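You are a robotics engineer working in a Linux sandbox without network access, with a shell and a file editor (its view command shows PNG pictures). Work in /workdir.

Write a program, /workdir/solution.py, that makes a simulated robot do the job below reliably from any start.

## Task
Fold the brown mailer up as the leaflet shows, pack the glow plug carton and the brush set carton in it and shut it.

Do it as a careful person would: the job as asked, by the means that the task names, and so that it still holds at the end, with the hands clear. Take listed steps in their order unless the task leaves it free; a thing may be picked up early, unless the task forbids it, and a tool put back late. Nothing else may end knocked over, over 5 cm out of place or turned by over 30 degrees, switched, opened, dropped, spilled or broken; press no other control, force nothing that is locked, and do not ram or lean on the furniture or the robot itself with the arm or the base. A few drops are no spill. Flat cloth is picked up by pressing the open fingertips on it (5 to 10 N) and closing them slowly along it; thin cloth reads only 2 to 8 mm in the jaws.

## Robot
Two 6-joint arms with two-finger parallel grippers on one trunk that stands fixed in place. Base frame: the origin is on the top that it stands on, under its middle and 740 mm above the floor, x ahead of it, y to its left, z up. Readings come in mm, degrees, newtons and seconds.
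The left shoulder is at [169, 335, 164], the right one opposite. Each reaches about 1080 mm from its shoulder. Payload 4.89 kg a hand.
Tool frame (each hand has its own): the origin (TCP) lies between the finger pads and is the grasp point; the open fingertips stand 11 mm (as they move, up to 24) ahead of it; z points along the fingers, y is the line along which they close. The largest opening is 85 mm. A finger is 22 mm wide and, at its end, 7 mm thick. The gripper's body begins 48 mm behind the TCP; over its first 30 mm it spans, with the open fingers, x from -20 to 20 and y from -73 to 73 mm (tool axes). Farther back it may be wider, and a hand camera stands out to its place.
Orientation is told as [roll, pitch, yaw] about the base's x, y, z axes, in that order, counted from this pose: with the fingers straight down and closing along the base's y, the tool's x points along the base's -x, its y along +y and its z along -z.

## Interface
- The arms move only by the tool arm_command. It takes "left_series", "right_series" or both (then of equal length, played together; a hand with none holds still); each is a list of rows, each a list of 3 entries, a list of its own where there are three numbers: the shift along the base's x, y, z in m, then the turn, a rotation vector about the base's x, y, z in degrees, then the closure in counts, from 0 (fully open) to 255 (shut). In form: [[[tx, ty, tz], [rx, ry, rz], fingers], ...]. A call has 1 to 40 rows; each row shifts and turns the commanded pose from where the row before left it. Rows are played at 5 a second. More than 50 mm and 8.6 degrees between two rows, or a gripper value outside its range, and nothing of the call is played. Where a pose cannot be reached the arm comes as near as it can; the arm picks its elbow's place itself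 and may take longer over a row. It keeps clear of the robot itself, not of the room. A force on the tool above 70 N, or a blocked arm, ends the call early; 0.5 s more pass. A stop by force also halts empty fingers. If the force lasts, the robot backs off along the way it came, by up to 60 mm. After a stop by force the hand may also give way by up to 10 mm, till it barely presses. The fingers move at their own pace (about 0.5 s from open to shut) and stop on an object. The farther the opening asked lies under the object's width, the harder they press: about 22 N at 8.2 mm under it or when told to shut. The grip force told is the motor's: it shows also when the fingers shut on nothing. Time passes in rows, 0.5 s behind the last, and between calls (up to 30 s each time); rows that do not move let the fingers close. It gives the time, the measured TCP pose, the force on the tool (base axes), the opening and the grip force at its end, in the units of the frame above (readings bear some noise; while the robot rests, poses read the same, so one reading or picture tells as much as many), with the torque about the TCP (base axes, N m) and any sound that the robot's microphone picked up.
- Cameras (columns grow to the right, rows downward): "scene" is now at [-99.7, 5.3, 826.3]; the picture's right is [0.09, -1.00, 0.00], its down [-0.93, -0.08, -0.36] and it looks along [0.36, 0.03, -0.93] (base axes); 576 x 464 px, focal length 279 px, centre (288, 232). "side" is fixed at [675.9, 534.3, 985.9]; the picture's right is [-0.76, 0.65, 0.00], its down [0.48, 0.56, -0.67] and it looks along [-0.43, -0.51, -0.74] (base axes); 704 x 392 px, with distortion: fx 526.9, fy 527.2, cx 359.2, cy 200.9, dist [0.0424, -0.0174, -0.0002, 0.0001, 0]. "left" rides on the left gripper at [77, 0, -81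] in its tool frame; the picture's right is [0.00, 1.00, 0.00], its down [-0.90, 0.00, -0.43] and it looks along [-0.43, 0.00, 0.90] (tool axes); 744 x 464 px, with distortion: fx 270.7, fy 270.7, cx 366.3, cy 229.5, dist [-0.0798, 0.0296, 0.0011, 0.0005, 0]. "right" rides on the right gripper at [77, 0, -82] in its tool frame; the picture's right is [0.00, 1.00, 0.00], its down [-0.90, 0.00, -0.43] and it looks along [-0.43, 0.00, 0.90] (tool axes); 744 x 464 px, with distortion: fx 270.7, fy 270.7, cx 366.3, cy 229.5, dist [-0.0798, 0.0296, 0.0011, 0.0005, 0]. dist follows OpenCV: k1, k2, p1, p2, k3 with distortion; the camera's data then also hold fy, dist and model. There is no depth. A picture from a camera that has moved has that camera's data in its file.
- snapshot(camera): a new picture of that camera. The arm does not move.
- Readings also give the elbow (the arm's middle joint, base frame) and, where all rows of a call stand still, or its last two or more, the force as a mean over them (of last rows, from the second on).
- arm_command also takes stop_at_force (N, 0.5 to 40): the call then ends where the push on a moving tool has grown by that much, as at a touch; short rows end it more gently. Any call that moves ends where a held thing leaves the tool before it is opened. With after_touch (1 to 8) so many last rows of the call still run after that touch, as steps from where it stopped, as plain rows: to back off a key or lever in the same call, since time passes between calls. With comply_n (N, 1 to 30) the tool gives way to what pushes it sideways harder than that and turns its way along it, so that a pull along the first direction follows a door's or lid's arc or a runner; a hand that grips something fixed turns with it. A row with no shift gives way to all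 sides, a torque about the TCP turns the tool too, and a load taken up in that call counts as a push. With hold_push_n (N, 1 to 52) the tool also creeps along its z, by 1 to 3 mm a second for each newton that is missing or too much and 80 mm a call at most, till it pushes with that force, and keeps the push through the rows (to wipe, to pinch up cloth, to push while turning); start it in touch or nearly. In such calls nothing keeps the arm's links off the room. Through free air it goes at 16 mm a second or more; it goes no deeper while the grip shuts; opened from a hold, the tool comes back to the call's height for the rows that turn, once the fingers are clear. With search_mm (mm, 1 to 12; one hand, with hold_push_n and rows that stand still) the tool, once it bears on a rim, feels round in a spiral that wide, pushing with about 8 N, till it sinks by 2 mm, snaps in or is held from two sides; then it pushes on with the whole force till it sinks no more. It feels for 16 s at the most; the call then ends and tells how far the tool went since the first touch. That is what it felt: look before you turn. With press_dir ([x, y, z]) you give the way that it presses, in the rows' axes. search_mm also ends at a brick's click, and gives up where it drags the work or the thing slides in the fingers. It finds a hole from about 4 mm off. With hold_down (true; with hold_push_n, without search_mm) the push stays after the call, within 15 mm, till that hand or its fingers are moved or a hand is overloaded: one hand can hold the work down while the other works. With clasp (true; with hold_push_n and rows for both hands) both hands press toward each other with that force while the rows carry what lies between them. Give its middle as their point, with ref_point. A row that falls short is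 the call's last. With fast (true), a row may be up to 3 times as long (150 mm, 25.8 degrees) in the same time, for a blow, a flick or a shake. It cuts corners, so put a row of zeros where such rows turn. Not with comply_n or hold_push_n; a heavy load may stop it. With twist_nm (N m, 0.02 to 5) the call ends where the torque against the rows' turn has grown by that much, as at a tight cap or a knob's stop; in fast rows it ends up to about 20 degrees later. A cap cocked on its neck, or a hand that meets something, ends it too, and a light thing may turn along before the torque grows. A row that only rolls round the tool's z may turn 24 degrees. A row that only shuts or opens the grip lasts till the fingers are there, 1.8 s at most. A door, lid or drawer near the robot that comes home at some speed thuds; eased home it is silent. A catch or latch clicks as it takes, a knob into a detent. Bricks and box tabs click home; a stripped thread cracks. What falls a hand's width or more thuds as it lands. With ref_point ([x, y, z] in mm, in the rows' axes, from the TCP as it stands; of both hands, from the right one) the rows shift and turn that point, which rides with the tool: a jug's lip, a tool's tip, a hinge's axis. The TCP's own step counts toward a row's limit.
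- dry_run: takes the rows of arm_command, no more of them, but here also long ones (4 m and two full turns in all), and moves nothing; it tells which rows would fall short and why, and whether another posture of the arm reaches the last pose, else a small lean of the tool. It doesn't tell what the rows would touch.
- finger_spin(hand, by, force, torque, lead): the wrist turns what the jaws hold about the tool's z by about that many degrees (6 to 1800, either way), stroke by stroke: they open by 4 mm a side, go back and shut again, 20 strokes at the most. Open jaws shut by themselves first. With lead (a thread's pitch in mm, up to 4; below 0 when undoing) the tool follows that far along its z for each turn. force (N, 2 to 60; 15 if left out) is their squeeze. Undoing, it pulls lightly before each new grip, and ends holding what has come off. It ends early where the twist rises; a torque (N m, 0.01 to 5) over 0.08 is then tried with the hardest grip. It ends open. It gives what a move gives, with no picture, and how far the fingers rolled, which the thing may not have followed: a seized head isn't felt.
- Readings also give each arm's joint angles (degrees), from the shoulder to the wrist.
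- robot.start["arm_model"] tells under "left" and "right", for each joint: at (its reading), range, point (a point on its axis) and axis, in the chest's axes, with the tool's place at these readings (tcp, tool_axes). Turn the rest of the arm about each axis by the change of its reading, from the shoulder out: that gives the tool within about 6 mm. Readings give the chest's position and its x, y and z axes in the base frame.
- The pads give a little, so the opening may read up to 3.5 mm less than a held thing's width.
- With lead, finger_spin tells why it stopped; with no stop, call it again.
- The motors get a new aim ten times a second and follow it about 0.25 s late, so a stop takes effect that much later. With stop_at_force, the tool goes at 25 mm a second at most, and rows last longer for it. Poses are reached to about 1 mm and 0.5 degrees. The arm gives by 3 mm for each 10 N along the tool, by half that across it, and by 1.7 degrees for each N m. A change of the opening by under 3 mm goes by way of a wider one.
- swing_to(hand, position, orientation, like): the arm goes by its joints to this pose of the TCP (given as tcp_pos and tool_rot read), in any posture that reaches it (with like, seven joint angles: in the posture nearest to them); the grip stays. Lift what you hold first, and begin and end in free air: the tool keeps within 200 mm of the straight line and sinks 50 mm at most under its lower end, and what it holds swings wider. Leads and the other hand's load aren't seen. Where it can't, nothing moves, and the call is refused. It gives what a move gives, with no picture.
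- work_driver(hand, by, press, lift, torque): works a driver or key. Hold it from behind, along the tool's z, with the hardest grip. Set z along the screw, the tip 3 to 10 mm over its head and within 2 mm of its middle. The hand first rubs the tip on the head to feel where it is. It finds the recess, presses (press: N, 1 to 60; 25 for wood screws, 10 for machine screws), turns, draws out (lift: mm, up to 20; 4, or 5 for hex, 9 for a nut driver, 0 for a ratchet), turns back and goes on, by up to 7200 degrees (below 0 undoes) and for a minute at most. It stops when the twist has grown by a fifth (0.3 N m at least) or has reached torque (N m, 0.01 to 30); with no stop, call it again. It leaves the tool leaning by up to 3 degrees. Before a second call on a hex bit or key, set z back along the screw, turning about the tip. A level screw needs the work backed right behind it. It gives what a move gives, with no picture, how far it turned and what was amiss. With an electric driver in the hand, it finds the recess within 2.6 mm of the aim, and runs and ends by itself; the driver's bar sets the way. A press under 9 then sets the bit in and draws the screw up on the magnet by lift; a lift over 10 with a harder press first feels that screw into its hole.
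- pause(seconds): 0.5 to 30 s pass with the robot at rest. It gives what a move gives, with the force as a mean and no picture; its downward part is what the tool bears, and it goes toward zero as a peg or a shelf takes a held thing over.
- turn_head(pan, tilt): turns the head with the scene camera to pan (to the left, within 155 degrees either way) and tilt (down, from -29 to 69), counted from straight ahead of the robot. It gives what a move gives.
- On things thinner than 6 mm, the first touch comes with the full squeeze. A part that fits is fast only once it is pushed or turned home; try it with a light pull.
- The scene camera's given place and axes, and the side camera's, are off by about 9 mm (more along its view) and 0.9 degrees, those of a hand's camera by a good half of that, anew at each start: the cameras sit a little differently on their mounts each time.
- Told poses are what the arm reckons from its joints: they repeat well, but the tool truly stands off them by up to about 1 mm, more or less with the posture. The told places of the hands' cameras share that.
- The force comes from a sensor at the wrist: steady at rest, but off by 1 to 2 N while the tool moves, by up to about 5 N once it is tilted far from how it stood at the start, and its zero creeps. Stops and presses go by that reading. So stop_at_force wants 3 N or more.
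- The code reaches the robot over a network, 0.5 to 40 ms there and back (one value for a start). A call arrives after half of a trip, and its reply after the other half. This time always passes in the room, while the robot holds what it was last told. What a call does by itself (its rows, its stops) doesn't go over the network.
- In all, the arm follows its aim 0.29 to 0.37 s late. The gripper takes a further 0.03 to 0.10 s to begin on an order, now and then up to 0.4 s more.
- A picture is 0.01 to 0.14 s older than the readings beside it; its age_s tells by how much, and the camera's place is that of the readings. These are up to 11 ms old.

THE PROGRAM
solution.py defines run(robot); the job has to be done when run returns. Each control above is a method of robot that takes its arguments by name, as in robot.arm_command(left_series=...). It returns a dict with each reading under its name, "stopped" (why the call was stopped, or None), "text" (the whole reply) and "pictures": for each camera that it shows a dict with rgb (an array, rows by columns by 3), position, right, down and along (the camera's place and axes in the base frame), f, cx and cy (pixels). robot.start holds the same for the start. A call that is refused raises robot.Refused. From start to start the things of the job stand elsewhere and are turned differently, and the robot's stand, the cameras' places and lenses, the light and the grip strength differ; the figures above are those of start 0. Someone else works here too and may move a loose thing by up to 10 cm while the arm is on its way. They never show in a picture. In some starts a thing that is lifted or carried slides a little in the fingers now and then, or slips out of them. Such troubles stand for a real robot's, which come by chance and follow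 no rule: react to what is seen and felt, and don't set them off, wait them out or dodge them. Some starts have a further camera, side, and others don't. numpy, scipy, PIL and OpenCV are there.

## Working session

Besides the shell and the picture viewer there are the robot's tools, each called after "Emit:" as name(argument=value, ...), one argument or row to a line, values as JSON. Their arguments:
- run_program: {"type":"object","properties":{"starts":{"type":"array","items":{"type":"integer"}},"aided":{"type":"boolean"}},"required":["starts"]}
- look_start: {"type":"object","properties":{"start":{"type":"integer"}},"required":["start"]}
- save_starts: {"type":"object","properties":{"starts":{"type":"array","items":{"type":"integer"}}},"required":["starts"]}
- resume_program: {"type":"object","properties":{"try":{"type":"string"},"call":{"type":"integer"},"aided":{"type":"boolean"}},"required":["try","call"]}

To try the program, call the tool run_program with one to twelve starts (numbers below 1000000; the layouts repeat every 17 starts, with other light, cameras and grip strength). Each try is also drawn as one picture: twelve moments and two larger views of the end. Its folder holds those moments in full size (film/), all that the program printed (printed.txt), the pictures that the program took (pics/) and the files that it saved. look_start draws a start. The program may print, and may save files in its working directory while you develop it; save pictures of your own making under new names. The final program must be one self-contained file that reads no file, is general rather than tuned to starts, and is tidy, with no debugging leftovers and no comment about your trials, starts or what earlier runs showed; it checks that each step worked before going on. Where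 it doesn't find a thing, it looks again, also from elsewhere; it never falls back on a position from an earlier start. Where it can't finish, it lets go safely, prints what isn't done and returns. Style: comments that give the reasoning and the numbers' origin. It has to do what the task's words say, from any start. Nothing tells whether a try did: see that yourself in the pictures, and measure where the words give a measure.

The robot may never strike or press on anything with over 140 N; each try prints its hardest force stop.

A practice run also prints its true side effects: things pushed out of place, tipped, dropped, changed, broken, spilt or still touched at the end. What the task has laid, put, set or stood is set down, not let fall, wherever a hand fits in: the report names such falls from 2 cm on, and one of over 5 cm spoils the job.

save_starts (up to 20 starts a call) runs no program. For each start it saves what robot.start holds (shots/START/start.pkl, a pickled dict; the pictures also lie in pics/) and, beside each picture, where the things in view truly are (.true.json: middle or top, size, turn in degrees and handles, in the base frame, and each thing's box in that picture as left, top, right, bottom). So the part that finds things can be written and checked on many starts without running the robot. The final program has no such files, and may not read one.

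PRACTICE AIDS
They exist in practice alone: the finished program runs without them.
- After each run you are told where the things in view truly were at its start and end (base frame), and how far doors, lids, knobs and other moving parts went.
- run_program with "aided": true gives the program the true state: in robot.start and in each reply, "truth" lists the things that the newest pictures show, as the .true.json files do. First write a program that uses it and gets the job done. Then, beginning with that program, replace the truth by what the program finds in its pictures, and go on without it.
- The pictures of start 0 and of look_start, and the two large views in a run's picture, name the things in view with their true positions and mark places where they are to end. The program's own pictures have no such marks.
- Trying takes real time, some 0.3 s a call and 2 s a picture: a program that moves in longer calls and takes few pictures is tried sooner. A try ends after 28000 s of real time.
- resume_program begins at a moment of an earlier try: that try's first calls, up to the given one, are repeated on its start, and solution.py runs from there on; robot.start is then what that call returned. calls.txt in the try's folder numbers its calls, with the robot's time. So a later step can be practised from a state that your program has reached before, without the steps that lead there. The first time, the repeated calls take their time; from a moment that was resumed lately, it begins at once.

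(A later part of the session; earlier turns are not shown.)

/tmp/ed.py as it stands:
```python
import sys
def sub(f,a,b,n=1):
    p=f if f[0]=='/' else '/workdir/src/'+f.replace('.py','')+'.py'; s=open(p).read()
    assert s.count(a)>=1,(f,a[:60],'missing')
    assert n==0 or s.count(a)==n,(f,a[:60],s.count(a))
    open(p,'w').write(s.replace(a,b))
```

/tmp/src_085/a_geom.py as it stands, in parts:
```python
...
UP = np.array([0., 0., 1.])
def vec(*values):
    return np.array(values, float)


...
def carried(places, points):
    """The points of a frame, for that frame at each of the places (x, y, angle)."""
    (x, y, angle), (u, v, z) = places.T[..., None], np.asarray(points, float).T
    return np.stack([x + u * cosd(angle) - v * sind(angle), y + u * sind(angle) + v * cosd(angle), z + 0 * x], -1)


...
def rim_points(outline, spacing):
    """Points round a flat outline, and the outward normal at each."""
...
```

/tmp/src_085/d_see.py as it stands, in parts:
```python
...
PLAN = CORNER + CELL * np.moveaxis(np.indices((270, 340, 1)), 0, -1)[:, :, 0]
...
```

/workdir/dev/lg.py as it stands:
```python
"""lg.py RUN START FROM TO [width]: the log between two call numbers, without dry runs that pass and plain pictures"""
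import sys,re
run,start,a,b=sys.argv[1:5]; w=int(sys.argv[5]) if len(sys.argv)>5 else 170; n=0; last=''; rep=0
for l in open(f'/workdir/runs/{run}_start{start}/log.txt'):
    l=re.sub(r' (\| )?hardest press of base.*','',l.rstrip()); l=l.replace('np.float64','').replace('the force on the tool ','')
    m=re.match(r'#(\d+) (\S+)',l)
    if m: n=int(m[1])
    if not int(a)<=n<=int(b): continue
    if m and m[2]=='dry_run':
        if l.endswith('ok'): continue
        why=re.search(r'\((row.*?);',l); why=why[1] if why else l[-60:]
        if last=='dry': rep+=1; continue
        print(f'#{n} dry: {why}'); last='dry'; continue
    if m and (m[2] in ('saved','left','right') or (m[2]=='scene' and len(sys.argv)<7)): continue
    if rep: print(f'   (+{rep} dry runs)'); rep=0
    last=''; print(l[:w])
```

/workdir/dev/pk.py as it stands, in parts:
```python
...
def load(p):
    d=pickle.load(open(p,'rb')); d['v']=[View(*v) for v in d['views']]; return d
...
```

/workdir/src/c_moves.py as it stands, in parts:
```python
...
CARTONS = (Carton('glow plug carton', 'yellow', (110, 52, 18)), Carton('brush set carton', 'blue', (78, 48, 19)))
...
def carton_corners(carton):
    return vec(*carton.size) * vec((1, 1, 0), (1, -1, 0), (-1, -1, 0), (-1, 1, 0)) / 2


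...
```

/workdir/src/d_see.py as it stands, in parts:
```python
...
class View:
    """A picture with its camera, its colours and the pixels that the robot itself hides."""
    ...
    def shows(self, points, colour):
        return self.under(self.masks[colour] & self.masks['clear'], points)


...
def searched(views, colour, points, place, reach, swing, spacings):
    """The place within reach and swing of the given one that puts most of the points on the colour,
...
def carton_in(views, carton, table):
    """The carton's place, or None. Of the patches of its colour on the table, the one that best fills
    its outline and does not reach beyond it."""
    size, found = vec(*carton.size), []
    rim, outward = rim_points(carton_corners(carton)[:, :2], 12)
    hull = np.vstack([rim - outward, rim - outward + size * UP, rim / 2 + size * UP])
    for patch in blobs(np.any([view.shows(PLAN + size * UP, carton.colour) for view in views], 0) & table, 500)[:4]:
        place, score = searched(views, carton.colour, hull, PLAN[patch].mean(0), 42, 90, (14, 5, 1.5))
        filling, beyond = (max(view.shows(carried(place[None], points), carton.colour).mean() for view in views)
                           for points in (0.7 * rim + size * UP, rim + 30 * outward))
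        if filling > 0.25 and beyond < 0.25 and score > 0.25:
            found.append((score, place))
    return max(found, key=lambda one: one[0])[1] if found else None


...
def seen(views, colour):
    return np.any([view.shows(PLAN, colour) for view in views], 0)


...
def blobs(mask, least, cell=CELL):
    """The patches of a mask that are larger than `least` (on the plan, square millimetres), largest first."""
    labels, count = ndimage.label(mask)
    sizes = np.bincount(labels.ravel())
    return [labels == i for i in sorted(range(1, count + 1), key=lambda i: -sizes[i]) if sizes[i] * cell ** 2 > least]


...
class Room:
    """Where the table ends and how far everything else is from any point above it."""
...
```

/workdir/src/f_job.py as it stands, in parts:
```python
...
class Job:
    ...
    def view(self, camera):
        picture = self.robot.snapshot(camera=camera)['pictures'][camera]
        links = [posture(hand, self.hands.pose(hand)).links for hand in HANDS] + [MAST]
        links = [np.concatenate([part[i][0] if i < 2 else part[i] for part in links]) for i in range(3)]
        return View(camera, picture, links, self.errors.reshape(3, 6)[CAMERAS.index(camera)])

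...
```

View /workdir/pics/t.png

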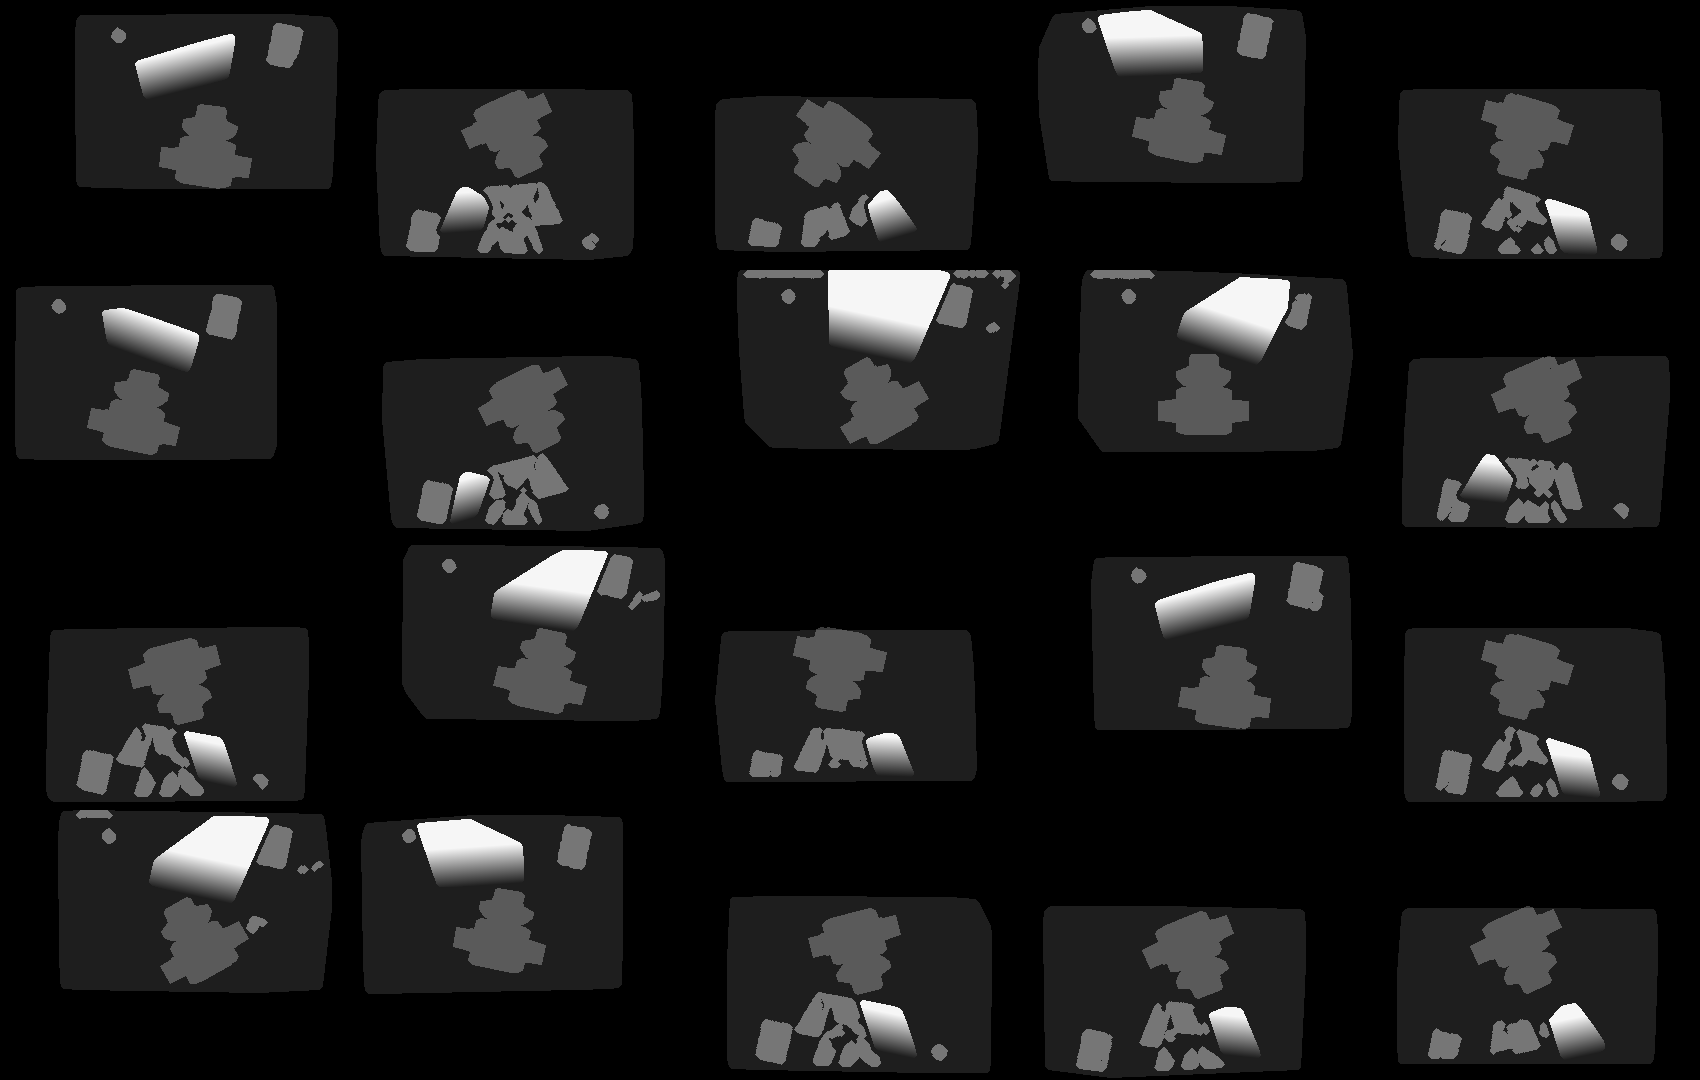

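```bash
cd /workdir; cat > /tmp/e.py <<'E'
import sys; sys.path.insert(0,'/tmp')
from ed import sub
sub('d_see',"""        # To the hands' cameras, which look at a low angle, glare on the mat is as white as the leaflet.
        white = seen([view for view in views if view.name == 'scene'], 'white')
""","""        # To the hands' cameras, which look at a low angle, glare on the mat is as white as the leaflet.
        # So their white counts only behind the robot, where the head sees little.
        white = seen([view for view in views if view.name == 'scene'], 'white') | seen(views, 'white') & (PLAN[..., 0] < 0)
""")
E
python3 /tmp/e.py; cat > /tmp/w3.py <<'E'
import sys; sys.path.insert(0,'/workdir/dev')
from dbg import *
import pickle
f=sorted(glob.glob('runs/086_start111/look0*.pkl'))[0]; d=pickle.load(open(f,'rb'))
views=[View(n,p,l,e) for (n,p,l),e in zip(d['views'],d['errors'])]
room=Room(views[:4]); table=room.inside>-15
carton=CARTONS[1]
size, found = vec(*carton.size), []
rim, outward = rim_points(carton_corners(carton)[:, :2], 12)
hull = np.vstack([rim - outward, rim - outward + size * UP, rim / 2 + size * UP])
for patch in blobs(np.any([view.shows(PLAN + size * UP, carton.colour) for view in views], 0) & table, 500)[:9]:
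    place, score = searched(views, carton.colour, hull, PLAN[patch].mean(0), 42, 90, (14, 5, 1.5))
    filling, beyond = ([round(view.shows(carried(place[None], points), carton.colour).mean(),2) for view in views] for points in (0.7 * rim + size * UP, rim + 30 * outward))
    print(patch.sum()*25,PLAN[patch].mean(0),place,round(score,2),np.array(filling)*100,np.array(beyond)*100)
E
python3 /tmp/w3.py; python3 dev/lg.py 086 114 195 330 170 | cut -c1-200
```

```text
5425 [ 274.6 -403.1    0. ] [ 271.  -415.   -23.9] 1.79 [64.  0. 77. 50.  0.  0.] [ 0.  0. 27.  0.  0.  0.]
#195 388s l6 tip[128.2  -0.3 180. ] F[-0.8  0.5 -1.4] w3.2 oF[-1.7  0.6 27.3] el124 j7 -8
#196 390s l5 tip[127.4  -0.2 250.9] F[-0.2 -0.3 -0.5] w29.9 oF[-1.8  0.1 27.5] el115 j7 -8
#198 392s l6 tip[261.8   9.6 249.7] F[-0.4 -0.5 -0.5] w0.0 oF[-1.7  0.3 27.6] el117 j7 -30
#199 393s l3 tip[262.3   9.4 129.4] F[ 0.2 -0.4 -0.1] w0.0 oF[-1.8 -0.1 27.2] el132 j7 -30
#200 400s l34 tip[17.3  8.4 35.4] F[ 1.4 -1.5  0.8] w0.0 oF[-1.3  1.   7.1] el134 j7 8 stopped in row 34 (right hand): passed its limit at 70 N (the readings are from aft
#201 402s r1 tip[   0.9 -205.     0.8] F[-0.5 -2.2 30.3] w80.3 oF[ 1.9  0.3 -0.2] el133 j7 -113
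#202 403s l2 tip[ 6.4  7.8 27.1] F[ 8.7  4.6 37.3] w0.0 oF[ 0.1 -1.4 28.9] el134 j7 10
#203 pause {'seconds': 6}
#204 413s l16 tip[107.   10.2 259.7] F[ 0.1 -0.2  0.1] w0.0 oF[-0.  -0.9 29. ] el115 j7 -5
#206 417s l16 tip[337.1  39.  319.8] F[-0.7 -0.4  0.4] w0.0 oF[ 0.  -1.3 29. ] el99 j7 24
#207 418s r3 tip[  -1.  -204.    24.6] F[-0.7 -0.1  0. ] w70.9 oF[-0.3 -0.4  0.4] el131 j7 -113 stopped in row 3 (right hand): the held thing left the tool
#208 419s r3 tip[  -0.5 -204.4   97.8] F[-0.2 -0.1 -0.5] w72.0 oF[-0.3 -0.1  0.2] el126 j7 -113
#210 426s r31 tip[-128.7 -350.8  319.4] F[-0.4 -0.2  1. ] w0.0 oF[-0.2  0.1  0.2] el99 j7 24
#213 look front=83 back=88 tuck=8 fe+=-30 be+=-15 fe-=-30 be-=-14 at[204.   6.  55.] err[0. 0.] 0.0
#213 next_wall done 716s
slide Way(margin=(6.240443303508378), hand='right', s=1, option=(26,)) [[204.0, 6.0, 55.0], [234.0, 108.0, 30.0]]
#215 436s r14 tip[-65.8  26.9  90.1] F[ 0.  -0.2  0.5] w38.2 oF[-0.3  0.3  0.4] el137 j7 93
#218 441s r9 tip[-57.   26.8  25.3] F[-0.   0.2  0.6] w2.9 oF[-0.2 -0.4  0.2] el141 j7 93
#219 443s r7 tip[60.  82.8 25.9] F[-0.5 -0.1  0.1] w2.9 oF[-0.5 -0.6 -0.1] el120 j7 125
#220 444s r1 tip[59.7 82.7 25.1] F[-0.9 -0.5  0.3] w2.9 oF[-0.1 -0.4  0.5] el120 j7 125
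#221 446s r5 tip[52.  85.5 95.4] F[-0.5 -0.2 -0.4] w29.9 oF[-0.4 -0.3  0.3] el116 j7 126
#223 449s r16 tip[-140.8 -339.2  319.9] F[-0.7  0.5  1. ] w0.0 oF[-0.1 -0.2  0.3] el99 j7 24
#226 look front=83 back=87 tuck=8 fe+=-31 be+=-14 fe-=-31 be-=-14 at[234. 106.  30.] err[0. 0.] 0.0
side_needs Way(margin=(23.699616060609827), hand='right', s=-1, option=()) [233.5 106.4  29.5]
#228 457s l20 tip[-89.7  50.7 131.6] F[ 0.2 -0.2  0.1] w32.0 oF[-1.1 -0.3  0.8] el137 j7 -8
#231 461s l7 tip[-53.5  50.9   8.9] F[ 0.  -0.1  0. ] w32.0 oF[-0.5 -0.2  0.8] el150 j7 -15
#232 462s l1 tip[-53.5  50.9   8. ] F[-0.2  0.   0. ] w2.9 oF[-0.6 -0.5  0.8] el150 j7 -15
#233 463s l4 tip[-53.5  50.8   7.8] F[-1.3  7.8 28.2] w2.9 oF[-0.5 -0.3  1.1] el150 j7 -15
#235 467s r18 tip[  93.2 -173.6   68.5] F[-0.7 -0.4  1.3] w0.0 oF[-1.7  6.4 26.7] el120 j7 -29
#236 468s r2 tip[  93.1 -116.1   29. ] F[-0.8 -1.2  1.2] w0.0 oF[-1.9  6.7 28.1] el122 j7 -19
#237 472s r16 tip[ 23.5 -55.7  27.7] F[-0.7 -0.8  1.2] w0.0 oF[-2.4  5.4 25.5] el142 j7 10
#238 pause {'seconds': 6}
#239 481s r7 tip[  -0.4 -156.5   76.8] F[-0.4  0.  -0.1] w0.0 oF[-1.4  4.5 23.9] el148 j7 -14
#241 484s r12 tip[-110.6 -134.8   89.6] F[-0.9 -0.1  0.8] w0.0 oF[-2.   4.7 25.9] el149 j7 -0
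#242 485s r2 tip[-100.8 -105.6   27.1] F[-0.8 -0.1  0.9] w0.0 oF[-1.9  2.8 22.1] el151 j7 6
#243 489s r17 tip[-23.1 -58.1  27.3] F[-0.1 -1.1  0.6] w0.0 oF[-1.5  4.1 24.2] el138 j7 13
#244 pause {'seconds': 6}
#245 497s r7 tip[ -30.3 -140.    89.3] F[-0.7  0.3 -0.2] w0.0 oF[-1.   1.9 21.5] el140 j7 -1
#246 499s l7 tip[-53.   51.8  14.2] F[-0.4 -0.5  0.2] w2.9 oF[-0.7 -0.1  0. ] el156 j7 -17
#248 502s r11 tip[ -19.6 -252.6  108.8] F[-0.2  0.4  0.9] w0.0 oF[-0.3 -0.5  0. ] el136 j7 -17
#249 504s r7 tip[ -19.1 -226.7   10.8] F[-0.4 -3.2  0.5] w0.0 oF[-0.6  2.4 -0.3] el143 j7 -12
#250 506s l7 tip[-53.   50.2   5.4] F[-1.6  6.9 28.6] w2.9 oF[-1.  -1.5  0.5] el150 j7 -15
#251 509s r11 tip[ -18.7 -116.9   94.9] F[-0.5 -1.3  0.8] w29.9 oF[-1.5  5.8 27.2] el134 j7 6
#252 511s r10 tip[-19.4 -85.   52. ] F[0.6 1.2 3.6] w30.2 oF[-1.7  5.8 27.2] el129 j7 18
#253 514s r8 tip[ 31.1 -79.9  27. ] F[-0.5  1.6  0.9] w34.6 oF[-0.9  4.2 25.6] el136 j7 22
#254 517s r9 tip[ 32.3 -87.7  30.1] F[-0.4  0.8 -7.6] w9.4 oF[-3.4  3.4 26. ] el137 j7 21
#255 518s r5 tip[ 33.6 -87.9  25.4] F[ 0.3 -2.5 26.6] w9.4 oF[ 1.   4.7 27.5] el138 j7 21
#256 519s r3 tip[ 34.  -87.8  20.6] F[ 0.6 -2.4 27.8] w9.7 oF[ 1.5  2.  22.1] el138 j7 21
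#257 520s r3 tip[ 33.7 -87.7  18.9] F[-1.4 -3.8 42.4] w9.4 oF[ 0.5  4.8 27.1] el138 j7 21
clicks 0
#258 523s r7 tip[-12.4 -87.7 101. ] F[-0.5  0.1  0. ] w30.2 oF[ 0.   1.3 22.2] el122 j7 20
Trying again: the side wall did not click home
#260 525s r6 tip[-21.5 -87.8 190.9] F[-0.1  0.  -0.5] w42.5 oF[-0.7  2.2 24.5] el115 j7 21
#262 527s l6 tip[-53.5  51.5  87.3] F[ 0.2 -0.  -0.2] w29.9 oF[-0.3  0.1 -0.2] el143 j7 -15
#264 531s r16 tip[ -57.2 -439.3  320.4] F[-0.6  0.3  0.5] w0.0 oF[-0.2 -0.1 -0.7] el99 j7 24
#266 536s l21 tip[244.   89.4 320.6] F[-0.5 -0.2 -0.2] w0.0 oF[-0.9 -0.3  0.6] el99 j7 24
#269 look front=90 back=81 tuck=8 fe+=-31 be+=-14 fe-=90 be-=90 o-=50 t-=57 i-=43 at[235. 107.  29.] err[0. 0.] 0.0
slide Way(margin=(25.0), hand='left', s=1, option=(26,)) [[235.0, 107.0, 29.0], [270.0, -108.0, -20.0]]
#271 548s l21 tip[-54.1  25.4  91.2] F[ 0.1 -0.5 -0.2] w38.2 oF[-0.3 -0.6  0.9] el139 j7 -14
#274 553s l9 tip[-53.8  25.6  25.7] F[ 0.3 -0.3 -0.2] w2.9 oF[-0.5 -0.6  0.8] el145 j7 -14
#275 556s l13 tip[ -90.4 -146.1   26.8] F[ 0.   0.1 -0.2] w2.9 oF[-0.6 -0.5  0.8] el119 j7 -54
#276 557s l1 tip[ -90.3 -146.1   25.9] F[0.1 0.3 0.1] w2.9 oF[-0.8 -0.2  0.9] el119 j7 -54
#277 559s l5 tip[ -90.5 -145.8   96.8] F[ 0.2 -0.4 -0.7] w29.9 oF[-0.6 -0.   0.8] el114 j7 -54
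#279 565s l27 tip[242.4  89.3 318.7] F[-0.4 -0.8  0.1] w0.0 oF[-0.6 -0.4  1. ] el99 j7 24
#282 look front=90 back=79 tuck=7 fe+=-31 be+=-12 fe-=90 be-=90 o-=50 t-=45 i-=52 at[ 268. -108.  -20.] err[0. 0.] 0.0
side_needs Way(margin=(25.0), hand='left', s=1, option=()) [ 268.5 -107.7  -20.3]
#284 572s r21 tip[-89.9 -51.1 129.5] F[-0.2 -0.6  0.2] w32.0 oF[ 0.1 -0.2  0. ] el138 j7 -25
#287 576s r7 tip[-53.9 -50.7   7.4] F[-0.1 -0.4  0.7] w32.0 oF[-0.  -0.2  0. ] el150 j7 -31
#288 577s r1 tip[-53.9 -50.6   6.6] F[ 0.  -0.3  0.3] w2.9 oF[-0.3 -0.6  0.1] el150 j7 -31
#289 579s r4 tip[-53.9 -50.5   6. ] F[-3.8 -7.  29.1] w2.9 oF[-0.2 -0.6  0.3] el150 j7 -31
#291 583s l18 tip[ 92.  176.2  68.8] F[-0.2 -0.2  0.5] w0.0 oF[-3.4 -6.  27.5] el127 j7 -22
#292 584s l2 tip[ 91.6 118.7  28.1] F[ 0.1 -0.7  1.1] w0.0 oF[-3.  -5.5 27.5] el128 j7 -10
#293 588s l16 tip[24.9 57.3 27.7] F[-1.   0.5  1.1] w0.0 oF[-2.7 -5.1 27.6] el142 j7 20
#294 pause {'seconds': 6}
#295 596s l7 tip[  0.3 158.   76.6] F[-0.3 -1.1  0. ] w0.0 oF[-1.3 -4.2 26.6] el152 j7 -2
#297 599s l12 tip[-110.7  133.9   90.3] F[-0.  -0.8  0.2] w0.0 oF[-1.9 -3.9 26.3] el150 j7 13
#298 600s l2 tip[-101.2  104.5   26.8] F[-0.3 -0.7  0.1] w0.0 oF[-2.1 -2.4 25.9] el151 j7 19
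#299 604s l17 tip[-22.9  57.9  27.4] F[ 0.7 -0.5 -0.1] w0.0 oF[-1.8 -2.6 26. ] el137 j7 22
#300 pause {'seconds': 6}
#301 613s l7 tip[-29.5 140.   90.2] F[-0.1 -0.7 -0.5] w0.0 oF[-0.9 -2.8 25.1] el141 j7 9
#302 615s r7 tip[-53.3 -51.8  12.2] F[-0.4 -0.1 -0.1] w2.9 oF[-0.3 -1.2 -0.3] el155 j7 -35
#304 618s l11 tip[-20.2 252.  108.1] F[-0.2 -1.1  0.2] w0.0 oF[-0.5 -0.2 -0.4] el140 j7 -9
#305 620s l7 tip[-20.  226.2  10.5] F[-0.1 -0.8 -0.2] w0.0 oF[-0.   0.1 -0.4] el146 j7 -4
#306 622s r7 tip[-54.2 -50.2   4.3] F[-3.6 -7.4 28.8] w2.9 oF[ 0.   0.  -0.1] el150 j7 -31
#307 624s l11 tip[-19.6 116.7  93.9] F[-0.4 -0.3 -0.1] w29.5 oF[-4.9 -4.8 27.9] el135 j7 15
#308 627s l10 tip[-19.7  84.6  51. ] F[ 0.4 -1.9  2.8] w30.2 oF[-4.3 -4.3 27.6] el128 j7 26
#309 629s l8 tip[30.8 80.6 26.2] F[-0.1 -1.   1. ] w34.9 oF[-4.1 -4.1 27.7] el134 j7 29
#310 632s l9 tip[31.7 87.2 28.4] F[-0.8 -1.3 -1.9] w9.4 oF[-4.4 -4.  27.2] el135 j7 28
#311 633s l5 tip[32.8 87.2 26.3] F[-2.2  3.3 32.8] w9.4 oF[-2.4 -3.9 27.1] el135 j7 29
#312 634s l3 tip[32.9 87.2 21.4] F[-1.7  3.4 34.5] w9.4 oF[-2.2 -4.  28. ] el135 j7 29
#313 636s l3 tip[33.3 87.1 19. ] F[-2.9  4.5 42.9] w9.7 oF[-2.  -4.1 27.3] el135 j7 29
clicks 0
#314 638s l7 tip[-12.6  87.6  99.8] F[ 0.3 -0.4 -0.4] w30.2 oF[-2.5 -2.7 26.9] el121 j7 28
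Trying again: the side wall did not click home
#316 640s l6 tip[-22.   87.  190.4] F[ 0.3 -0.8 -0.3] w42.5 oF[-2.7 -3.  27.4] el114 j7 29
#318 642s r6 tip[-53.9 -50.6  85.2] F[-0.3 -0.4 -0.7] w29.9 oF[-0.  -0.2 -0.5] el143 j7 -31
#320 646s l15 tip[-18.7 432.  319.8] F[-0.2 -0.7  0.3] w0.0 oF[-0.1 -0.5 -0.1] el99 j7 24
#322 651s r22 tip[ 191.9 -138.4  318.9] F[-0.5 -0.7  0.7] w0.0 oF[-0.4 -0.7  0. ] el99 j7 24
#325 look front=91 back=81 tuck=8 fe+=90 be+=90 o+=50 t+=57 i+=44 fe-=90 be-=90 o-=50 t-=39 i-=58 at[ 269. -107.  -21.] err[0. 0.] 0.0
slide Way(margin=(25.0), hand='left', s=1, option=(-26,)) [[269.0, -107.0, -21.0], [270.0, -108.0, -90.0], [216.0, -90.0, -130.0]]
#327 682s l27 tip[-53.8 -25.6  91.5] F[-0.4 -0.5  0.3] w38.2 oF[-0.3 -0.6  0.8] el108 j7 -50
#330 687s l9 tip[-54.4 -25.6  26.2] F[ 0.5 -0.5 -0.2] w2.9 oF[ 0.1 -0.7  1.1] el112 j7 -50
```

```bash
cd /workdir; sed -i 's/beyond < 0.25 and/beyond < 0.3 and/' src/d_see.py; for r in runs/08[4-6]_start*; do echo == $r; grep -B12 -m1 "next_wall done" $r/log.txt | grep -E "look " | tail -1 | cut -c1-170; grep -B7 "^clicks" $r/log.txt | head -7 | sed -n '3,6p' | cut -c1-110; grep -A25 -m1 "^clicks" $r/log.txt | grep -E "look " | head -1| cut -c1-170; done
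```

```text
== runs/084_start20
#210 look front=80 back=94/159 tuck=8 fe+=-34 be+=-31 fe-=-35 be-=-33/-65 at[160.  94. -61.] err[ 1.7 -0.5] -0.1
#265 590s l9 tip[31.8 88.7 30.1] F[-1.2  0.2 -4. ] w9.2 oF[ 2.4 -3.5 28. ] el138 j7 12 
#266 scene be+=90 i+=110 o+=90 t+=70 front=91 fe+=90 fe-=-35 back=88 at[110.0, -124.0, 2.0] -50 tilt1
#267 591s l5 tip[33.  87.2 26.4] F[-3.6  4.2 30. ] w9.6 oF[ 2.8 -3.  27.7] el139 j7 12 heard: click, click
#268 592s l3 tip[33.9 87.1 20.1] F[-2.9  3.4 30.5] w9.6 oF[ 3.1 -3.  27.3] el139 j7 12 
== runs/084_start21
#192 look front=79 back=94/160 tuck=8 fe+=-35 be+=-30/-71 fe-=-34 be-=-35 at[197. -59.  72.] err[-0.2  0.3] -0.4
#237 471s r9 tip[ 30.  -88.5  30.3] F[ 1.3 -2.3 -5.6] w9.2 oF[ 2.5  2.5 26.2] el150 j7 -16 
#238 scene be-=90 i-=110 o-=90 t-=70 front=91 fe-=90 fe+=-34 back=90 lid=-3 at[250.0, 1.0, 3.0] 52 tilt1
#239 473s r5 tip[ 30.9 -87.6  26.4] F[ 0.1  0.7 36.5] w9.7 oF[ 2.3  2.8 26.9] el150 j7 -16 heard: click, click
#240 474s r3 tip[ 31.2 -87.6  23. ] F[ 0.8  0.3 42.1] w9.7 oF[ 2.6  2.8 26.6] el151 j7 -16 
#257 look front=89 back=90 tuck=9 fe+=-32 be+=-35 fe-=90 be-=90 w-=85 o-=90 t-=90/87 i-=90 at[248.   1.  52.] err[-0.   0.1] -0.1
== runs/084_start22
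#225 look front=80 back=91 fe+=-34 be+=-30 fe-=-31/-36 be-=-33 o-=8/0 at[232.  17.  59.] err[-0.3  0.2] 0.1
#257 482s r9 tip[ 31.8 -87.5  30.3] F[-0.3 -0.2 -4.7] w9.6 oF[ 2.7  0.2 24.1] el147 j7 -21 
#258 scene be-=90 i-=109 o-=90 t-=71 fe-=90 front=91 fe+=-36 back=90 at[233.0, 17.0, 3.0] 60 tilt1
#259 484s r5 tip[ 30.7 -87.   23.2] F[ 0.7  1.7 23.8] w9.6 oF[ 2.4 -0.8 23.7] el148 j7 -21 heard: click, click
#260 485s r3 tip[ 31.  -87.1  18. ] F[ 0.   1.4 27.8] w9.6 oF[ 2.7 -0.2 24.1] el148 j7 -21 
#277 look front=82/90 back=90 fe+=-28/-36 be+=-31 fe-=88 be-=90 w-=86 o-=89 t-=90 i-=90 at[233.  19.  59.] err[2.  1.2] 0.2
== runs/084_start29
#191 look front=80 back=92 tuck=8 fe+=-30/-33 be+=-33 fe-=-32 be-=-34 at[226.  62.  61.] err[1.  0.8] -0.6
#257 491s l9 tip[30.3 89.4 30.2] F[-2.1 -0.8 -4.4] w9.2 oF[-2.2 -0.5 28.4] el135 j7 29 hardest press of base, 
#258 scene be+=90 i+=111 o+=90 t+=69 front=91 fe+=90 fe-=-33 back=84 at[269.0, -109.0, 3.0] -21 tilt2
#259 494s l5 tip[31.1 88.  23.6] F[-2.4  4.4 24.9] w9.6 oF[ 0.2 -1.9 29.1] el135 j7 29 heard: click, click | h
#260 495s l3 tip[31.1 88.1 23.4] F[-3.6  3.6 38.8] w9.6 oF[ 0.7 -2.  28.2] el135 j7 29 hardest press of base, 
#277 look front=90 back=83 tuck=9 fe+=80/90 be+=85/90 w+=7 o+=88 t+=90/82 i+=90/98 fe-=-33 be-=-33 at[ 267. -109.  -21.] err[-1.9  1.4] -0.2
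== runs/085_start23
#205 look front=79 back=93/159 tuck=7 fe+=-33 be+=-30/-68 fe-=-33 be-=-33 at[196. -59.  71.] err[1.3 0.3] -0.6
#250 486s r9 tip[ 32.2 -87.4  29.5] F[ 2.1  0.6 -6. ] w9.3 oF[-1.   5.3 26.1] el148 j7 -3 
#251 scene be-=90 i-=111 o-=90 t-=69 front=91 fe-=90 fe+=-34 back=83 at[270.0, 15.0, 3.0] 40 tilt2
#252 489s r5 tip[ 33.3 -87.5  23. ] F[ 2.1  1.6 21. ] w9.6 oF[-0.1  6.7 28.9] el148 j7 -3 heard: click, click
#253 490s r3 tip[ 33.5 -87.2  20.6] F[-2.5  0.9 34.3] w9.6 oF[ 0.   6.2 29. ] el148 j7 -3 
#270 look front=89 back=91 tuck=7 fe+=-33 be+=-33 fe-=88 be-=90 w-=86 o-=89 t-=88/82 i-=90/97 at[271.  16.  39.] err[0.3 0.8] -0.6
== runs/085_start24
#251 look front=78 back=98 tuck=8 fe+=-30 be+=-41/-75 fe-=-29 be-=-40 at[255. 125. 159.] err[0.3 0.8] 0.1
#296 690s l9 tip[ 32.2 -88.3  29.9] F[ 0.  -4.3 -1.6] w9.1 oF[-1.4  4.1 27.3] el130 j7 166 
#297 scene be-=90 i-=110 o-=90 t-=70 fe-=90 front=91 fe+=-30 back=86 lid=-5 at[180.0, 127.0, 3.0] 130 tilt1
#298 692s l5 tip[ 30.9 -87.7  21. ] F[ 5.4 -2.7 34.7] w9.4 oF[-0.5  4.4 27.3] el130 j7 166 heard: click, click
#299 693s l3 tip[ 30.1 -87.9  16. ] F[ 4.7 -1.4 38. ] w9.4 oF[-0.5  3.6 25.3] el130 j7 166 
#316 look front=90 back=83/91 lid=6/-7 tuck=4/8 fe+=-30 be+=-43 fe-=90 be-=90 w-=84 o-=89 t-=88/93 i-=90/86 at[180. 127. 130.] err[-0.1  0.4] 0.0
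== runs/085_start25
#179 look front=78 back=94 tuck=9 fe+=-32 be+=-34 fe-=-30 be-=-34 at[216. -86. -61.] err[1.2 1.4] 0.3
#211 420s l9 tip[32.4 89.4 30.1] F[ 1.3  3.8 -2.1] w9.7 oF[ 2.6 -2.  22.5] el138 j7 -13 
#212 scene be+=90 i+=109 o+=90 t+=71 front=91 fe+=90 fe-=-32 back=91 lid=-2 at[216.0, -86.0, 2.0] -61 tilt1
#213 422s l5 tip[33.8 88.  23.8] F[-1.6  2.3 26.9] w9.7 oF[ 3.5 -3.3 24.4] el139 j7 -14 heard: click, click
#214 423s l3 tip[34.2 88.  18.2] F[ 1.   0.6 26.7] w9.7 oF[ 3.3 -1.9 22.4] el139 j7 -14 
#231 look front=79/90 back=91 tuck=8 fe+=90 be+=90 w+=86 o+=89 t+=88 i+=90 fe-=-25/-32 be-=-35 at[217. -88. -60.] err[1.1 0. ] 0.7
== runs/085_start26
== runs/085_start27
#197 look front=79 back=93 tuck=7 fe+=-31 be+=-37 fe-=-29 be-=-35 at[222.  81.  32.] err[-1.4  0.1] 0.1
#229 464s r9 tip[ 31.3 -88.2  29.2] F[ 2.  -1.9 -4.5] w9.2 oF[ 0.1  4.9 27.6] el142 j7 17 
#230 scene be-=90 i-=110 o-=90 t-=70 fe-=90 front=90 fe+=-32 back=84 lid=-3 at[224.0, 81.0, 2.0] 32 tilt1
#231 465s r5 tip[ 31.8 -86.6  26.4] F[-1.5 -5.  35. ] w9.6 oF[ 0.7  5.7 29.1] el142 j7 17 heard: click, click
#232 467s r3 tip[ 31.9 -86.7  22.5] F[-1.8 -5.3 38.2] w9.6 oF[ 0.5  6.3 29.6] el142 j7 17 
#249 look front=91 back=90 fe+=-31 be+=-36 fe-=79/90 be-=90 w-=86 o-=89 t-=90/82 i-=90/97 at[222.  81.  33.] err[-0.8  0.3] 0.6
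== runs/085_start28
#196 look front=79 back=92 tuck=4 fe+=-28 be+=-33 fe-=-28 be-=-34 o-=8/-0 at[288. -35.  50.] err[ 0.7 -0.6] 0.4
#228 457s r9 tip[ 33.4 -88.8  30.4] F[-1.2 -1.  -2.5] w9.2 oF[ 1.   2.  24.8] el151 j7 -23 
#229 scene be-=90 i-=111 o-=90 t-=69 front=91 fe-=90 fe+=-31 back=88 lid=-2 at[287.0, -36.0, 3.0] 50 tilt1
#230 459s r5 tip[ 34.6 -87.5  24.8] F[-12.6   1.   36.5] w9.6 oF[ 1.9  0.2 23.7] el151 j7 -23 heard: click, cl
#231 460s r3 tip[ 34.9 -87.6  23.6] F[-16.4   1.4  57.1] w9.6 oF[ 2.6  4.2 27.4] el152 j7 -24 
#248 look front=88 back=89 tuck=5 fe+=-28 be+=-31 fe-=90 be-=90 w-=86 o-=89 t-=90 i-=90/87 at[287. -34.  51.] err[ 1.4 -0. ] 0.8
== runs/085_start30
#189 look front=80 back=94/161 tuck=9 fe+=-36 be+=-36/-72 fe-=-34 be-=-35 at[197. -60.  71.] err[-1.   0.2] -0.0
#234 475s r9 tip[ 33.6 -87.7  29.6] F[-2.2 -3.7 -4.1] w9.7 oF[ 0.9  4.4 28.4] el146 j7 -14 
#235 scene be-=90 i-=110 o-=90 t-=71 front=91 fe-=90 fe+=-35 back=86 lid=-6 at[269.0, 15.0, 3.0] 51 tilt1
#236 477s r5 tip[ 32.6 -87.6  25.2] F[-3.8 -0.5 31.9] w9.7 oF[ 1.4  3.8 27.1] el147 j7 -14 heard: click, click
#237 478s r3 tip[ 33.  -87.7  18.8] F[-2.9 -1.  31.7] w9.7 oF[ 1.4  3.8 28.1] el147 j7 -14 
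#254 look front=90 back=92 lid=-7 fe+=-34 be+=-36 fe-=88 be-=90 w-=86 o-=90 t-=90/86 i-=90 at[269.  15.  51.] err[-1.3 -0.5] -0.3
== runs/085_start31
#197 look front=80 back=92 tuck=9 fe+=-33 be+=-33 fe-=-32 be-=-33 at[209.  81.  43.] err[ 0.1 -0.7] -0.4
#242 474s l9 tip[32.4 88.2 29.5] F[ 0.1  0.1 -5.2] w9.5 oF[-2.9 -3.3 27.6] el136 j7 31 
#243 scene be+=90 i+=110 o+=90 t+=70 front=91 fe+=90 fe-=-34 back=84 at[252.0, -108.0, 3.0] -20 tilt2
#244 476s l5 tip[32.9 87.7 25.6] F[-1.6  3.7 32. ] w9.5 oF[-2.2 -3.1 26.5] el136 j7 31 heard: click, click
#245 477s l3 tip[33.1 87.7 22. ] F[ 0.2  2.5 35.9] w9.5 oF[-2.2 -3.3 27.5] el136 j7 31 
#262 look front=90 back=91 tuck=8 fe+=81/90 be+=90 w+=85 o+=89 t+=90/83 i+=90/97 fe-=-34 be-=-32 at[ 252. -108.  -20.] err[-0.7  0.5] -0.4
== runs/086_start102
#218 look front=79 back=93 tuck=9 fe+=-33 be+=-33 fe-=-33 be-=-34 at[271.  15.  60.] err[0. 0.] 0.0
#245 493s r8 tip[ 31.1 -79.5  26. ] F[-3.3  0.9  1.2] w34.4 oF[ 1.2  4.3 23.7] el144 j7 -24 
#246 495s r9 tip[ 31.7 -87.9  29.6] F[-1.7 -3.3 -3.9] w9.2 oF[ 2.3  4.4 27.4] el144 j7 -25 
#247 498s r5 tip[ 32.9 -87.8  24.6] F[-4.2  0.  31.8] w9.5 oF[ 1.8  2.2 23.2] el144 j7 -26 heard: click, click
#248 499s r3 tip[ 33.  -87.8  24.4] F[-5.8  1.1 44.4] w9.5 oF[ 2.5  3.7 24.5] el145 j7 -26 
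#264 look front=89 back=90 tuck=9 fe+=-32 be+=-34 fe-=90 be-=90 w-=86 o-=89 t-=89 i-=90 at[271.  13.  60.] err[0. 0.] 0.0
== runs/086_start105
#227 look front=79 back=93 tuck=10 fe+=-29 be+=-34 fe-=-28 be-=-34 at[128. 125.  40.] err[0. 0.] 0.0
#254 627s r8 tip[ 31.1 -79.8  26. ] F[-1.7  2.   0.4] w34.6 oF[ 0.4  6.3 30.2] el137 j7 22 
#255 634s r9 tip[ 31.5 -89.   29.2] F[-0.4 -2.  -4.4] w9.3 oF[-0.4  3.2 27.8] el138 j7 22 
#256 636s r5 tip[ 32.5 -88.9  24.5] F[-2.6 -3.8 30.3] w9.6 oF[ 0.6  5.2 31.6] el138 j7 22 heard: click, click
#257 638s r3 tip[ 32.6 -88.8  24.1] F[-3.4 -4.5 42.2] w9.6 oF[-0.3  4.  27.2] el138 j7 22 
== runs/086_start108
#200 look front=77 back=94 tuck=9 fe+=-30 be+=-29 be-=-35 at[195. -59.  71.] err[0. 0.] 0.0
#255 498s l8 tip[30.6 79.7 26.3] F[-1.6 -0.8 -0.5] w34.4 oF[ 2.  -5.6 29.5] el140 j7 -4 
#256 501s l9 tip[32.3 89.1 29.7] F[-0.9  5.  -5.9] w9.7 oF[ 2.3 -3.9 29.3] el141 j7 -5 
#257 502s l5 tip[33.3 88.7 25.9] F[-2.1  4.8 29.7] w9.7 oF[ 2.2 -5.1 29.3] el141 j7 -5 heard: click, click
#258 504s l3 tip[33.7 88.8 20.1] F[-1.4  5.2 30.1] w9.7 oF[ 2.1 -4.  28.4] el141 j7 -5 
#274 look front=76 back=92 tuck=8 fe+=82 be+=90 w+=88 o+=89 t+=90 i+=90 fe-=-22 be-=-36 at[233. -73. -50.] err[0. 0.] 0.0
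== runs/086_start111
#222 look front=79 back=93 tuck=7 fe+=-31 be+=-35 fe-=-30 be-=-34 at[206.  80.  42.] err[0. 0.] 0.0
#262 529s l8 tip[31.2 80.1 26.3] F[-3.3 -1.   2.3] w34.7 oF[-4.6 -3.  26.7] el129 j7 42 
#263 537s l9 tip[31.8 87.3 29.9] F[-2.4  0.5 -2.6] w9.1 oF[-2.7 -1.4 22.6] el130 j7 42 
#264 539s l5 tip[32.9 87.2 24.1] F[-3.1  5.1 28. ] w9.6 oF[-2.3 -0.8 23.8] el130 j7 42 heard: click, click
#265 540s l3 tip[33.  87.  19.6] F[-3.5  7.3 33.2] w9.6 oF[-2.8 -1.1 22.7] el130 j7 42 
#281 look front=89 back=90 fe+=83 be+=83 w+=83 o+=89 t+=88 i+=90 fe-=-32 be-=-31 at[ 289. -127.  -10.] err[0. 0.] 0.0
== runs/086_start114
#213 look front=83 back=88 tuck=8 fe+=-30 be+=-15 fe-=-30 be-=-14 at[204.   6.  55.] err[0. 0.] 0.0
#253 514s r8 tip[ 31.1 -79.9  27. ] F[-0.5  1.6  0.9] w34.6 oF[-0.9  4.2 25.6] el136 j7 22 
#254 517s r9 tip[ 32.3 -87.7  30.1] F[-0.4  0.8 -7.6] w9.4 oF[-3.4  3.4 26. ] el137 j7 21 
#255 518s r5 tip[ 33.6 -87.9  25.4] F[ 0.3 -2.5 26.6] w9.4 oF[ 1.   4.7 27.5] el138 j7 21 
#256 519s r3 tip[ 34.  -87.8  20.6] F[ 0.6 -2.4 27.8] w9.7 oF[ 1.5  2.  22.1] el138 j7 21 
#269 look front=90 back=81 tuck=8 fe+=-31 be+=-14 fe-=90 be-=90 o-=50 t-=57 i-=43 at[235. 107.  29.] err[0. 0.] 0.0
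== runs/086_start115
#189 look front=80 back=94 tuck=10 fe+=-37 be+=-35 fe-=-35 be-=-35 at[195. -57.  70.] err[0. 0.] 0.0
#229 484s r8 tip[ 30.7 -79.6  26.4] F[-1.1  3.   1.7] w34.8 oF[ 0.5  5.1 27. ] el145 j7 -13 
#230 486s r9 tip[ 31.8 -87.6  29.7] F[-1.9  1.2 -5.4] w9.1 oF[ 1.4  3.9 26.9] el146 j7 -14 
#231 488s r5 tip[ 32.7 -87.6  26.1] F[-3.9  1.3 33. ] w9.6 oF[ 2.1  3.2 24.3] el146 j7 -14 heard: click, click
#232 489s r3 tip[ 33.1 -87.8  22.7] F[-1.   3.1 39.9] w9.6 oF[ 2.   3.2 25.6] el146 j7 -14 
#248 look front=90 back=91 tuck=9 fe+=-36 be+=-35 fe-=90 be-=90 w-=85 o-=89 t-=90 i-=90 at[273.  18.  50.] err[0. 0.] 0.0
== runs/086_start117
#303 look front=78 back=95 tuck=8 fe+=-29 be+=-35 fe-=-29 be-=-35 at[214. 104.  31.] err[0. 0.] 0.0
#330 501s r8 tip[ 30.4 -79.9  26.9] F[-2.6  1.2  1.8] w34.8 oF[-0.3  5.2 27.3] el137 j7 22 
#331 503s r9 tip[ 31.4 -87.4  29.8] F[-2.  -1.2 -4.4] w9.1 oF[ 0.7  2.4 24.1] el138 j7 21 
#332 505s r5 tip[ 32.8 -87.4  25. ] F[-3.1 -2.9 27.9] w9.6 oF[ 0.4  2.3 25.6] el138 j7 21 heard: click, click
#333 506s r3 tip[ 33.  -87.5  18.5] F[-2.1 -2.  28.1] w9.6 oF[ 0.7  1.8 22.8] el139 j7 21 
#349 look front=89 back=90 tuck=7 fe+=-29 be+=-35 fe-=79 be-=90 w-=84 o-=89 t-=90 i-=90 at[215. 106.  31.] err[0. 0.] 0.0
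== runs/086_start118
#211 look front=77 back=87 tuck=24 fe+=-29 be+=-36 fe-=-28 be-=-35 at[207. 117.  31.] err[0. 0.] 0.0
#238 506s r8 tip[ 30.3 -79.6  26.2] F[0.3 2.6 1.5] w34.7 oF[-0.   5.4 27.9] el136 j7 24 
#239 509s r9 tip[ 31.3 -88.   29.3] F[ 2.3 -2.3 -3.6] w9.2 oF[ 0.   4.3 26.8] el136 j7 23 
#240 511s r5 tip[ 32.5 -88.   23.4] F[-0.7 -2.4 26.7] w9.5 oF[ 0.3  5.8 29.7] el137 j7 23 heard: click, click
#241 513s r3 tip[ 32.8 -88.   21.1] F[-0.7 -3.4 34.7] w9.5 oF[ 0.5  4.9 27.2] el137 j7 23 
#257 look front=89 back=91 tuck=23 fe+=-29 be+=-35 fe-=80 be-=82 w-=87 o-=89 t-=90 i-=90 at[208. 118.  30.] err[0. 0.] 0.0
```

```bash
cd /workdir; for r in runs/08[4-6]_start*; do echo == $r; awk '/^back_needs/{f=1} f&&/ [lr]3[0-9] tip/{print; getline; print; getline; print; exit}' $r/log.txt | cut -c1-150; done; ls runs/086_start114 runs/086_start114/film
```

```text
== runs/084_start20
#179 409s l32 tip[  0.4 205.5 104. ] F[-0.9 -0.1  0.8] w72.4 oF[-0.8  4.8  2.6] el136 j7 -133 
#180 scene fe+=-35 front=92 fe-=-35 at[162.0, 91.0, 2.0] -60 tilt0
#181 right fe+=-35 front=92 fe-=-35 at[162.0, 91.0, 2.0] -60 tilt0
== runs/084_start21
#161 310s r34 tip[  -0.3 -204.8   98.4] F[-0.4 -1.5  0.2] w71.5 oF[ 0.1 -0.6  0.7] el118 j7 -144 
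#162 scene fe-=-34 front=91 fe+=-34 tuck=41 at[198.0, -54.0, 2.0] 70 tilt0
#163 left fe-=-34 front=91 fe+=-34 tuck=41 at[198.0, -54.0, 2.0] 70 tilt0
== runs/084_start22
#213 391s r34 tip[ 16.4 -10.   31.6] F[16.5  1.2 41.1] w0.0 oF[ 1.5  1.6 32.4] el124 j7 -99 
#214 pause {'seconds': 6}
#215 scene back=159 lid=-16 front=80 be-=-67 be+=-67 fe+=-36 at[232.0, 16.0, 2.0] 60 tilt0
== runs/084_start29
#160 302s r32 tip[  -0.3 -205.1  102.1] F[0.7 0.  0.2] w71.8 oF[-0.9  1.2 -1.7] el114 j7 -117 
#161 scene fe-=-33 front=91 tuck=40 fe+=-33 at[228.0, 66.0, 2.0] 60 tilt0
#162 left fe-=-33 front=91 tuck=40 fe+=-33 at[228.0, 66.0, 2.0] 60 tilt0
== runs/085_start23
#174 327s r34 tip[  -1.4 -203.9   98.5] F[-0.9 -0.2  0.7] w71.7 oF[ 0.1 -0.1 -0.1] el118 j7 -144 
#175 scene fe-=-34 front=92 fe+=-34 tuck=40 at[198.0, -55.0, 2.0] 70 tilt0
#176 left fe-=-34 front=92 fe+=-34 tuck=40 at[198.0, -55.0, 2.0] 70 tilt0
== runs/085_start24
#200 441s l34 tip[10.1  8.7 29.8] F[14.1  9.4 49.3] w0.0 oF[-2.8 -1.1 30. ] el149 j7 -11 
#201 pause {'seconds': 6}
#202 scene back=160 lid=-17 front=78 be+=-71 be-=-71 fe-=-30 at[141.0, 105.0, 2.0] 31 tilt0
== runs/085_start25
#148 290s l32 tip[ -0.9 207.5  98.6] F[ 0.4 -0.6  0.1] w72.5 oF[0.6 1.8 0.9] el110 j7 -123 
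#149 scene fe+=-32 front=91 tuck=38 fe-=-32 at[216.0, -89.0, 2.0] -60 tilt0
#150 right fe+=-32 front=91 tuck=38 fe-=-32 at[216.0, -89.0, 2.0] -60 tilt0
== runs/085_start26
== runs/085_start27
#185 371s l34 tip[ 9.3  9.4 30.5] F[14.   9.3 48.5] w0.0 oF[-1.1 -1.  28. ] el141 j7 -17 
#186 pause {'seconds': 6}
#187 scene back=160 lid=-18 front=79 be+=-72 be-=-72 fe-=-32 at[223.0, 82.0, 2.0] 32 tilt0
== runs/085_start28
#184 366s r34 tip[ 17.4 -10.4  31.8] F[15.5  3.2 42.4] w0.0 oF[ 0.4 -0.  32.3] el128 j7 -100 
#185 pause {'seconds': 6}
#186 scene back=160 lid=-16 front=78 be-=-70 be+=-70 fe+=-31 at[287.0, -35.0, 2.0] 50 tilt0
== runs/085_start30
#158 314s r34 tip[  -4.  -205.4   96.3] F[-0.2  0.3  1.2] w71.6 oF[0.3 0.5 0.9] el118 j7 -144 
#159 scene fe-=-35 front=91 fe+=-35 tuck=32 at[198.0, -55.0, 2.0] 70 tilt0
#160 left fe-=-35 front=91 fe+=-35 tuck=32 at[198.0, -55.0, 2.0] 70 tilt0
== runs/085_start31
#166 315s r31 tip[   1.1 -204.6  102.7] F[0.4 0.6 1. ] w71.4 oF[-0.1 -0.7 -2.9] el124 j7 -98 
#167 scene fe-=-35 front=92 tuck=39 fe+=-35 at[212.0, 84.0, 2.0] 41 tilt0
#168 left fe-=-35 front=92 tuck=39 fe+=-35 at[212.0, 84.0, 2.0] 41 tilt0
== runs/086_start102
#207 403s r34 tip[14.8 -9.9 32.3] F[15.   2.2 41.4] w0.0 oF[ 1.   0.5 30.5] el122 j7 -104 
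#208 pause {'seconds': 6}
#209 413s r16 tip[107.6  -8.9 259.8] F[ 0.7 -0.5 -0.7] w0.0 oF[ 1.4  0.3 30.9] el86 j7 -101 
== runs/086_start105
#177 455s r30 tip[   0.2 -204.6  103.6] F[ 0.1 -0.6 -0.5] w71.7 oF[-1.7  0.2  2.3] el126 j7 -85 
#178 scene 
#179 left 
== runs/086_start108
#170 324s r34 tip[  -0.2 -205.1   98.6] F[-0.   0.4  0.7] w72.4 oF[-0.9  0.3 -4.5] el118 j7 -144 
#171 scene 
#172 left 
== runs/086_start111
#192 371s r31 tip[   0.1 -205.4  103.6] F[-0.4 -0.3  0.7] w72.0 oF[-3.5 -2.8 -1.9] el124 j7 -98 
#193 scene 
#194 left 
== runs/086_start114
#181 359s r31 tip[   0.3 -205.6  103.2] F[-0.4  0.   0.2] w71.6 oF[-0.4 -0.2  0.1] el126 j7 -113 
#182 scene 
#183 left 
== runs/086_start115
#159 327s r34 tip[  -1.8 -204.2   96.1] F[-0.1  0.5  0.9] w72.0 oF[-2.1 -2.3  1.1] el119 j7 -143 
#160 scene 
#161 left 
== runs/086_start117
#292 411s l34 tip[12.   7.9 30.4] F[15.8  8.5 48.5] w0.0 oF[-2.1  0.3 30.6] el145 j7 -21 
#293 pause {'seconds': 6}
#294 422s l16 tip[107.3   9.4 259.2] F[ 0.3 -0.3  0.3] w0.0 oF[-1.7  0.1 30.9] el117 j7 -37 
== runs/086_start118
#200 415s l34 tip[10.8  8.4 29.1] F[13.7  9.5 47.9] w0.0 oF[-2.2  2.1 27.9] el147 j7 -22 
#201 pause {'seconds': 6}
#202 426s l16 tip[106.    9.9 258.6] F[ 0.1  0.2 -0.5] w0.0 oF[-3.   1.5 28.4] el119 j7 -38 
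runs/086_start114:
calls.txt
film
film.png
log.txt
look019.pkl
look037.pkl
look059.pkl
look087.pkl
look100.pkl
look128.pkl
look141.pkl
look166.pkl
look179.pkl
look213.pkl
look226.pkl
look269.pkl
look282.pkl
look325.pkl
look338.pkl
look370.pkl
look383.pkl
look410.pkl
look423.pkl
look468.pkl
look501.pkl
look534.pkl
look567.pkl
look600.pkl
look633.pkl
pics
printed.txt
solution.py
state_100.pkl
state_128.pkl
state_141.pkl
state_166.pkl
state_179.pkl
state_19.pkl
state_213.pkl
state_226.pkl
state_269.pkl
state_282.pkl
state_325.pkl
state_338.pkl
state_37.pkl
state_370.pkl
state_383.pkl
state_410.pkl
state_423.pkl
state_468.pkl
state_501.pkl
state_534.pkl
state_567.pkl
state_59.pkl
state_600.pkl
state_633.pkl
state_87.pkl

runs/086_start114/film:
00_0s.png
01_90s.png
02_195s.png
03_359s.png
04_484s.png
05_651s.png
06_816s.png
07_892s.png
08_1025s.png
09_1095s.png
10_1169s.png
11_1294s.png
```

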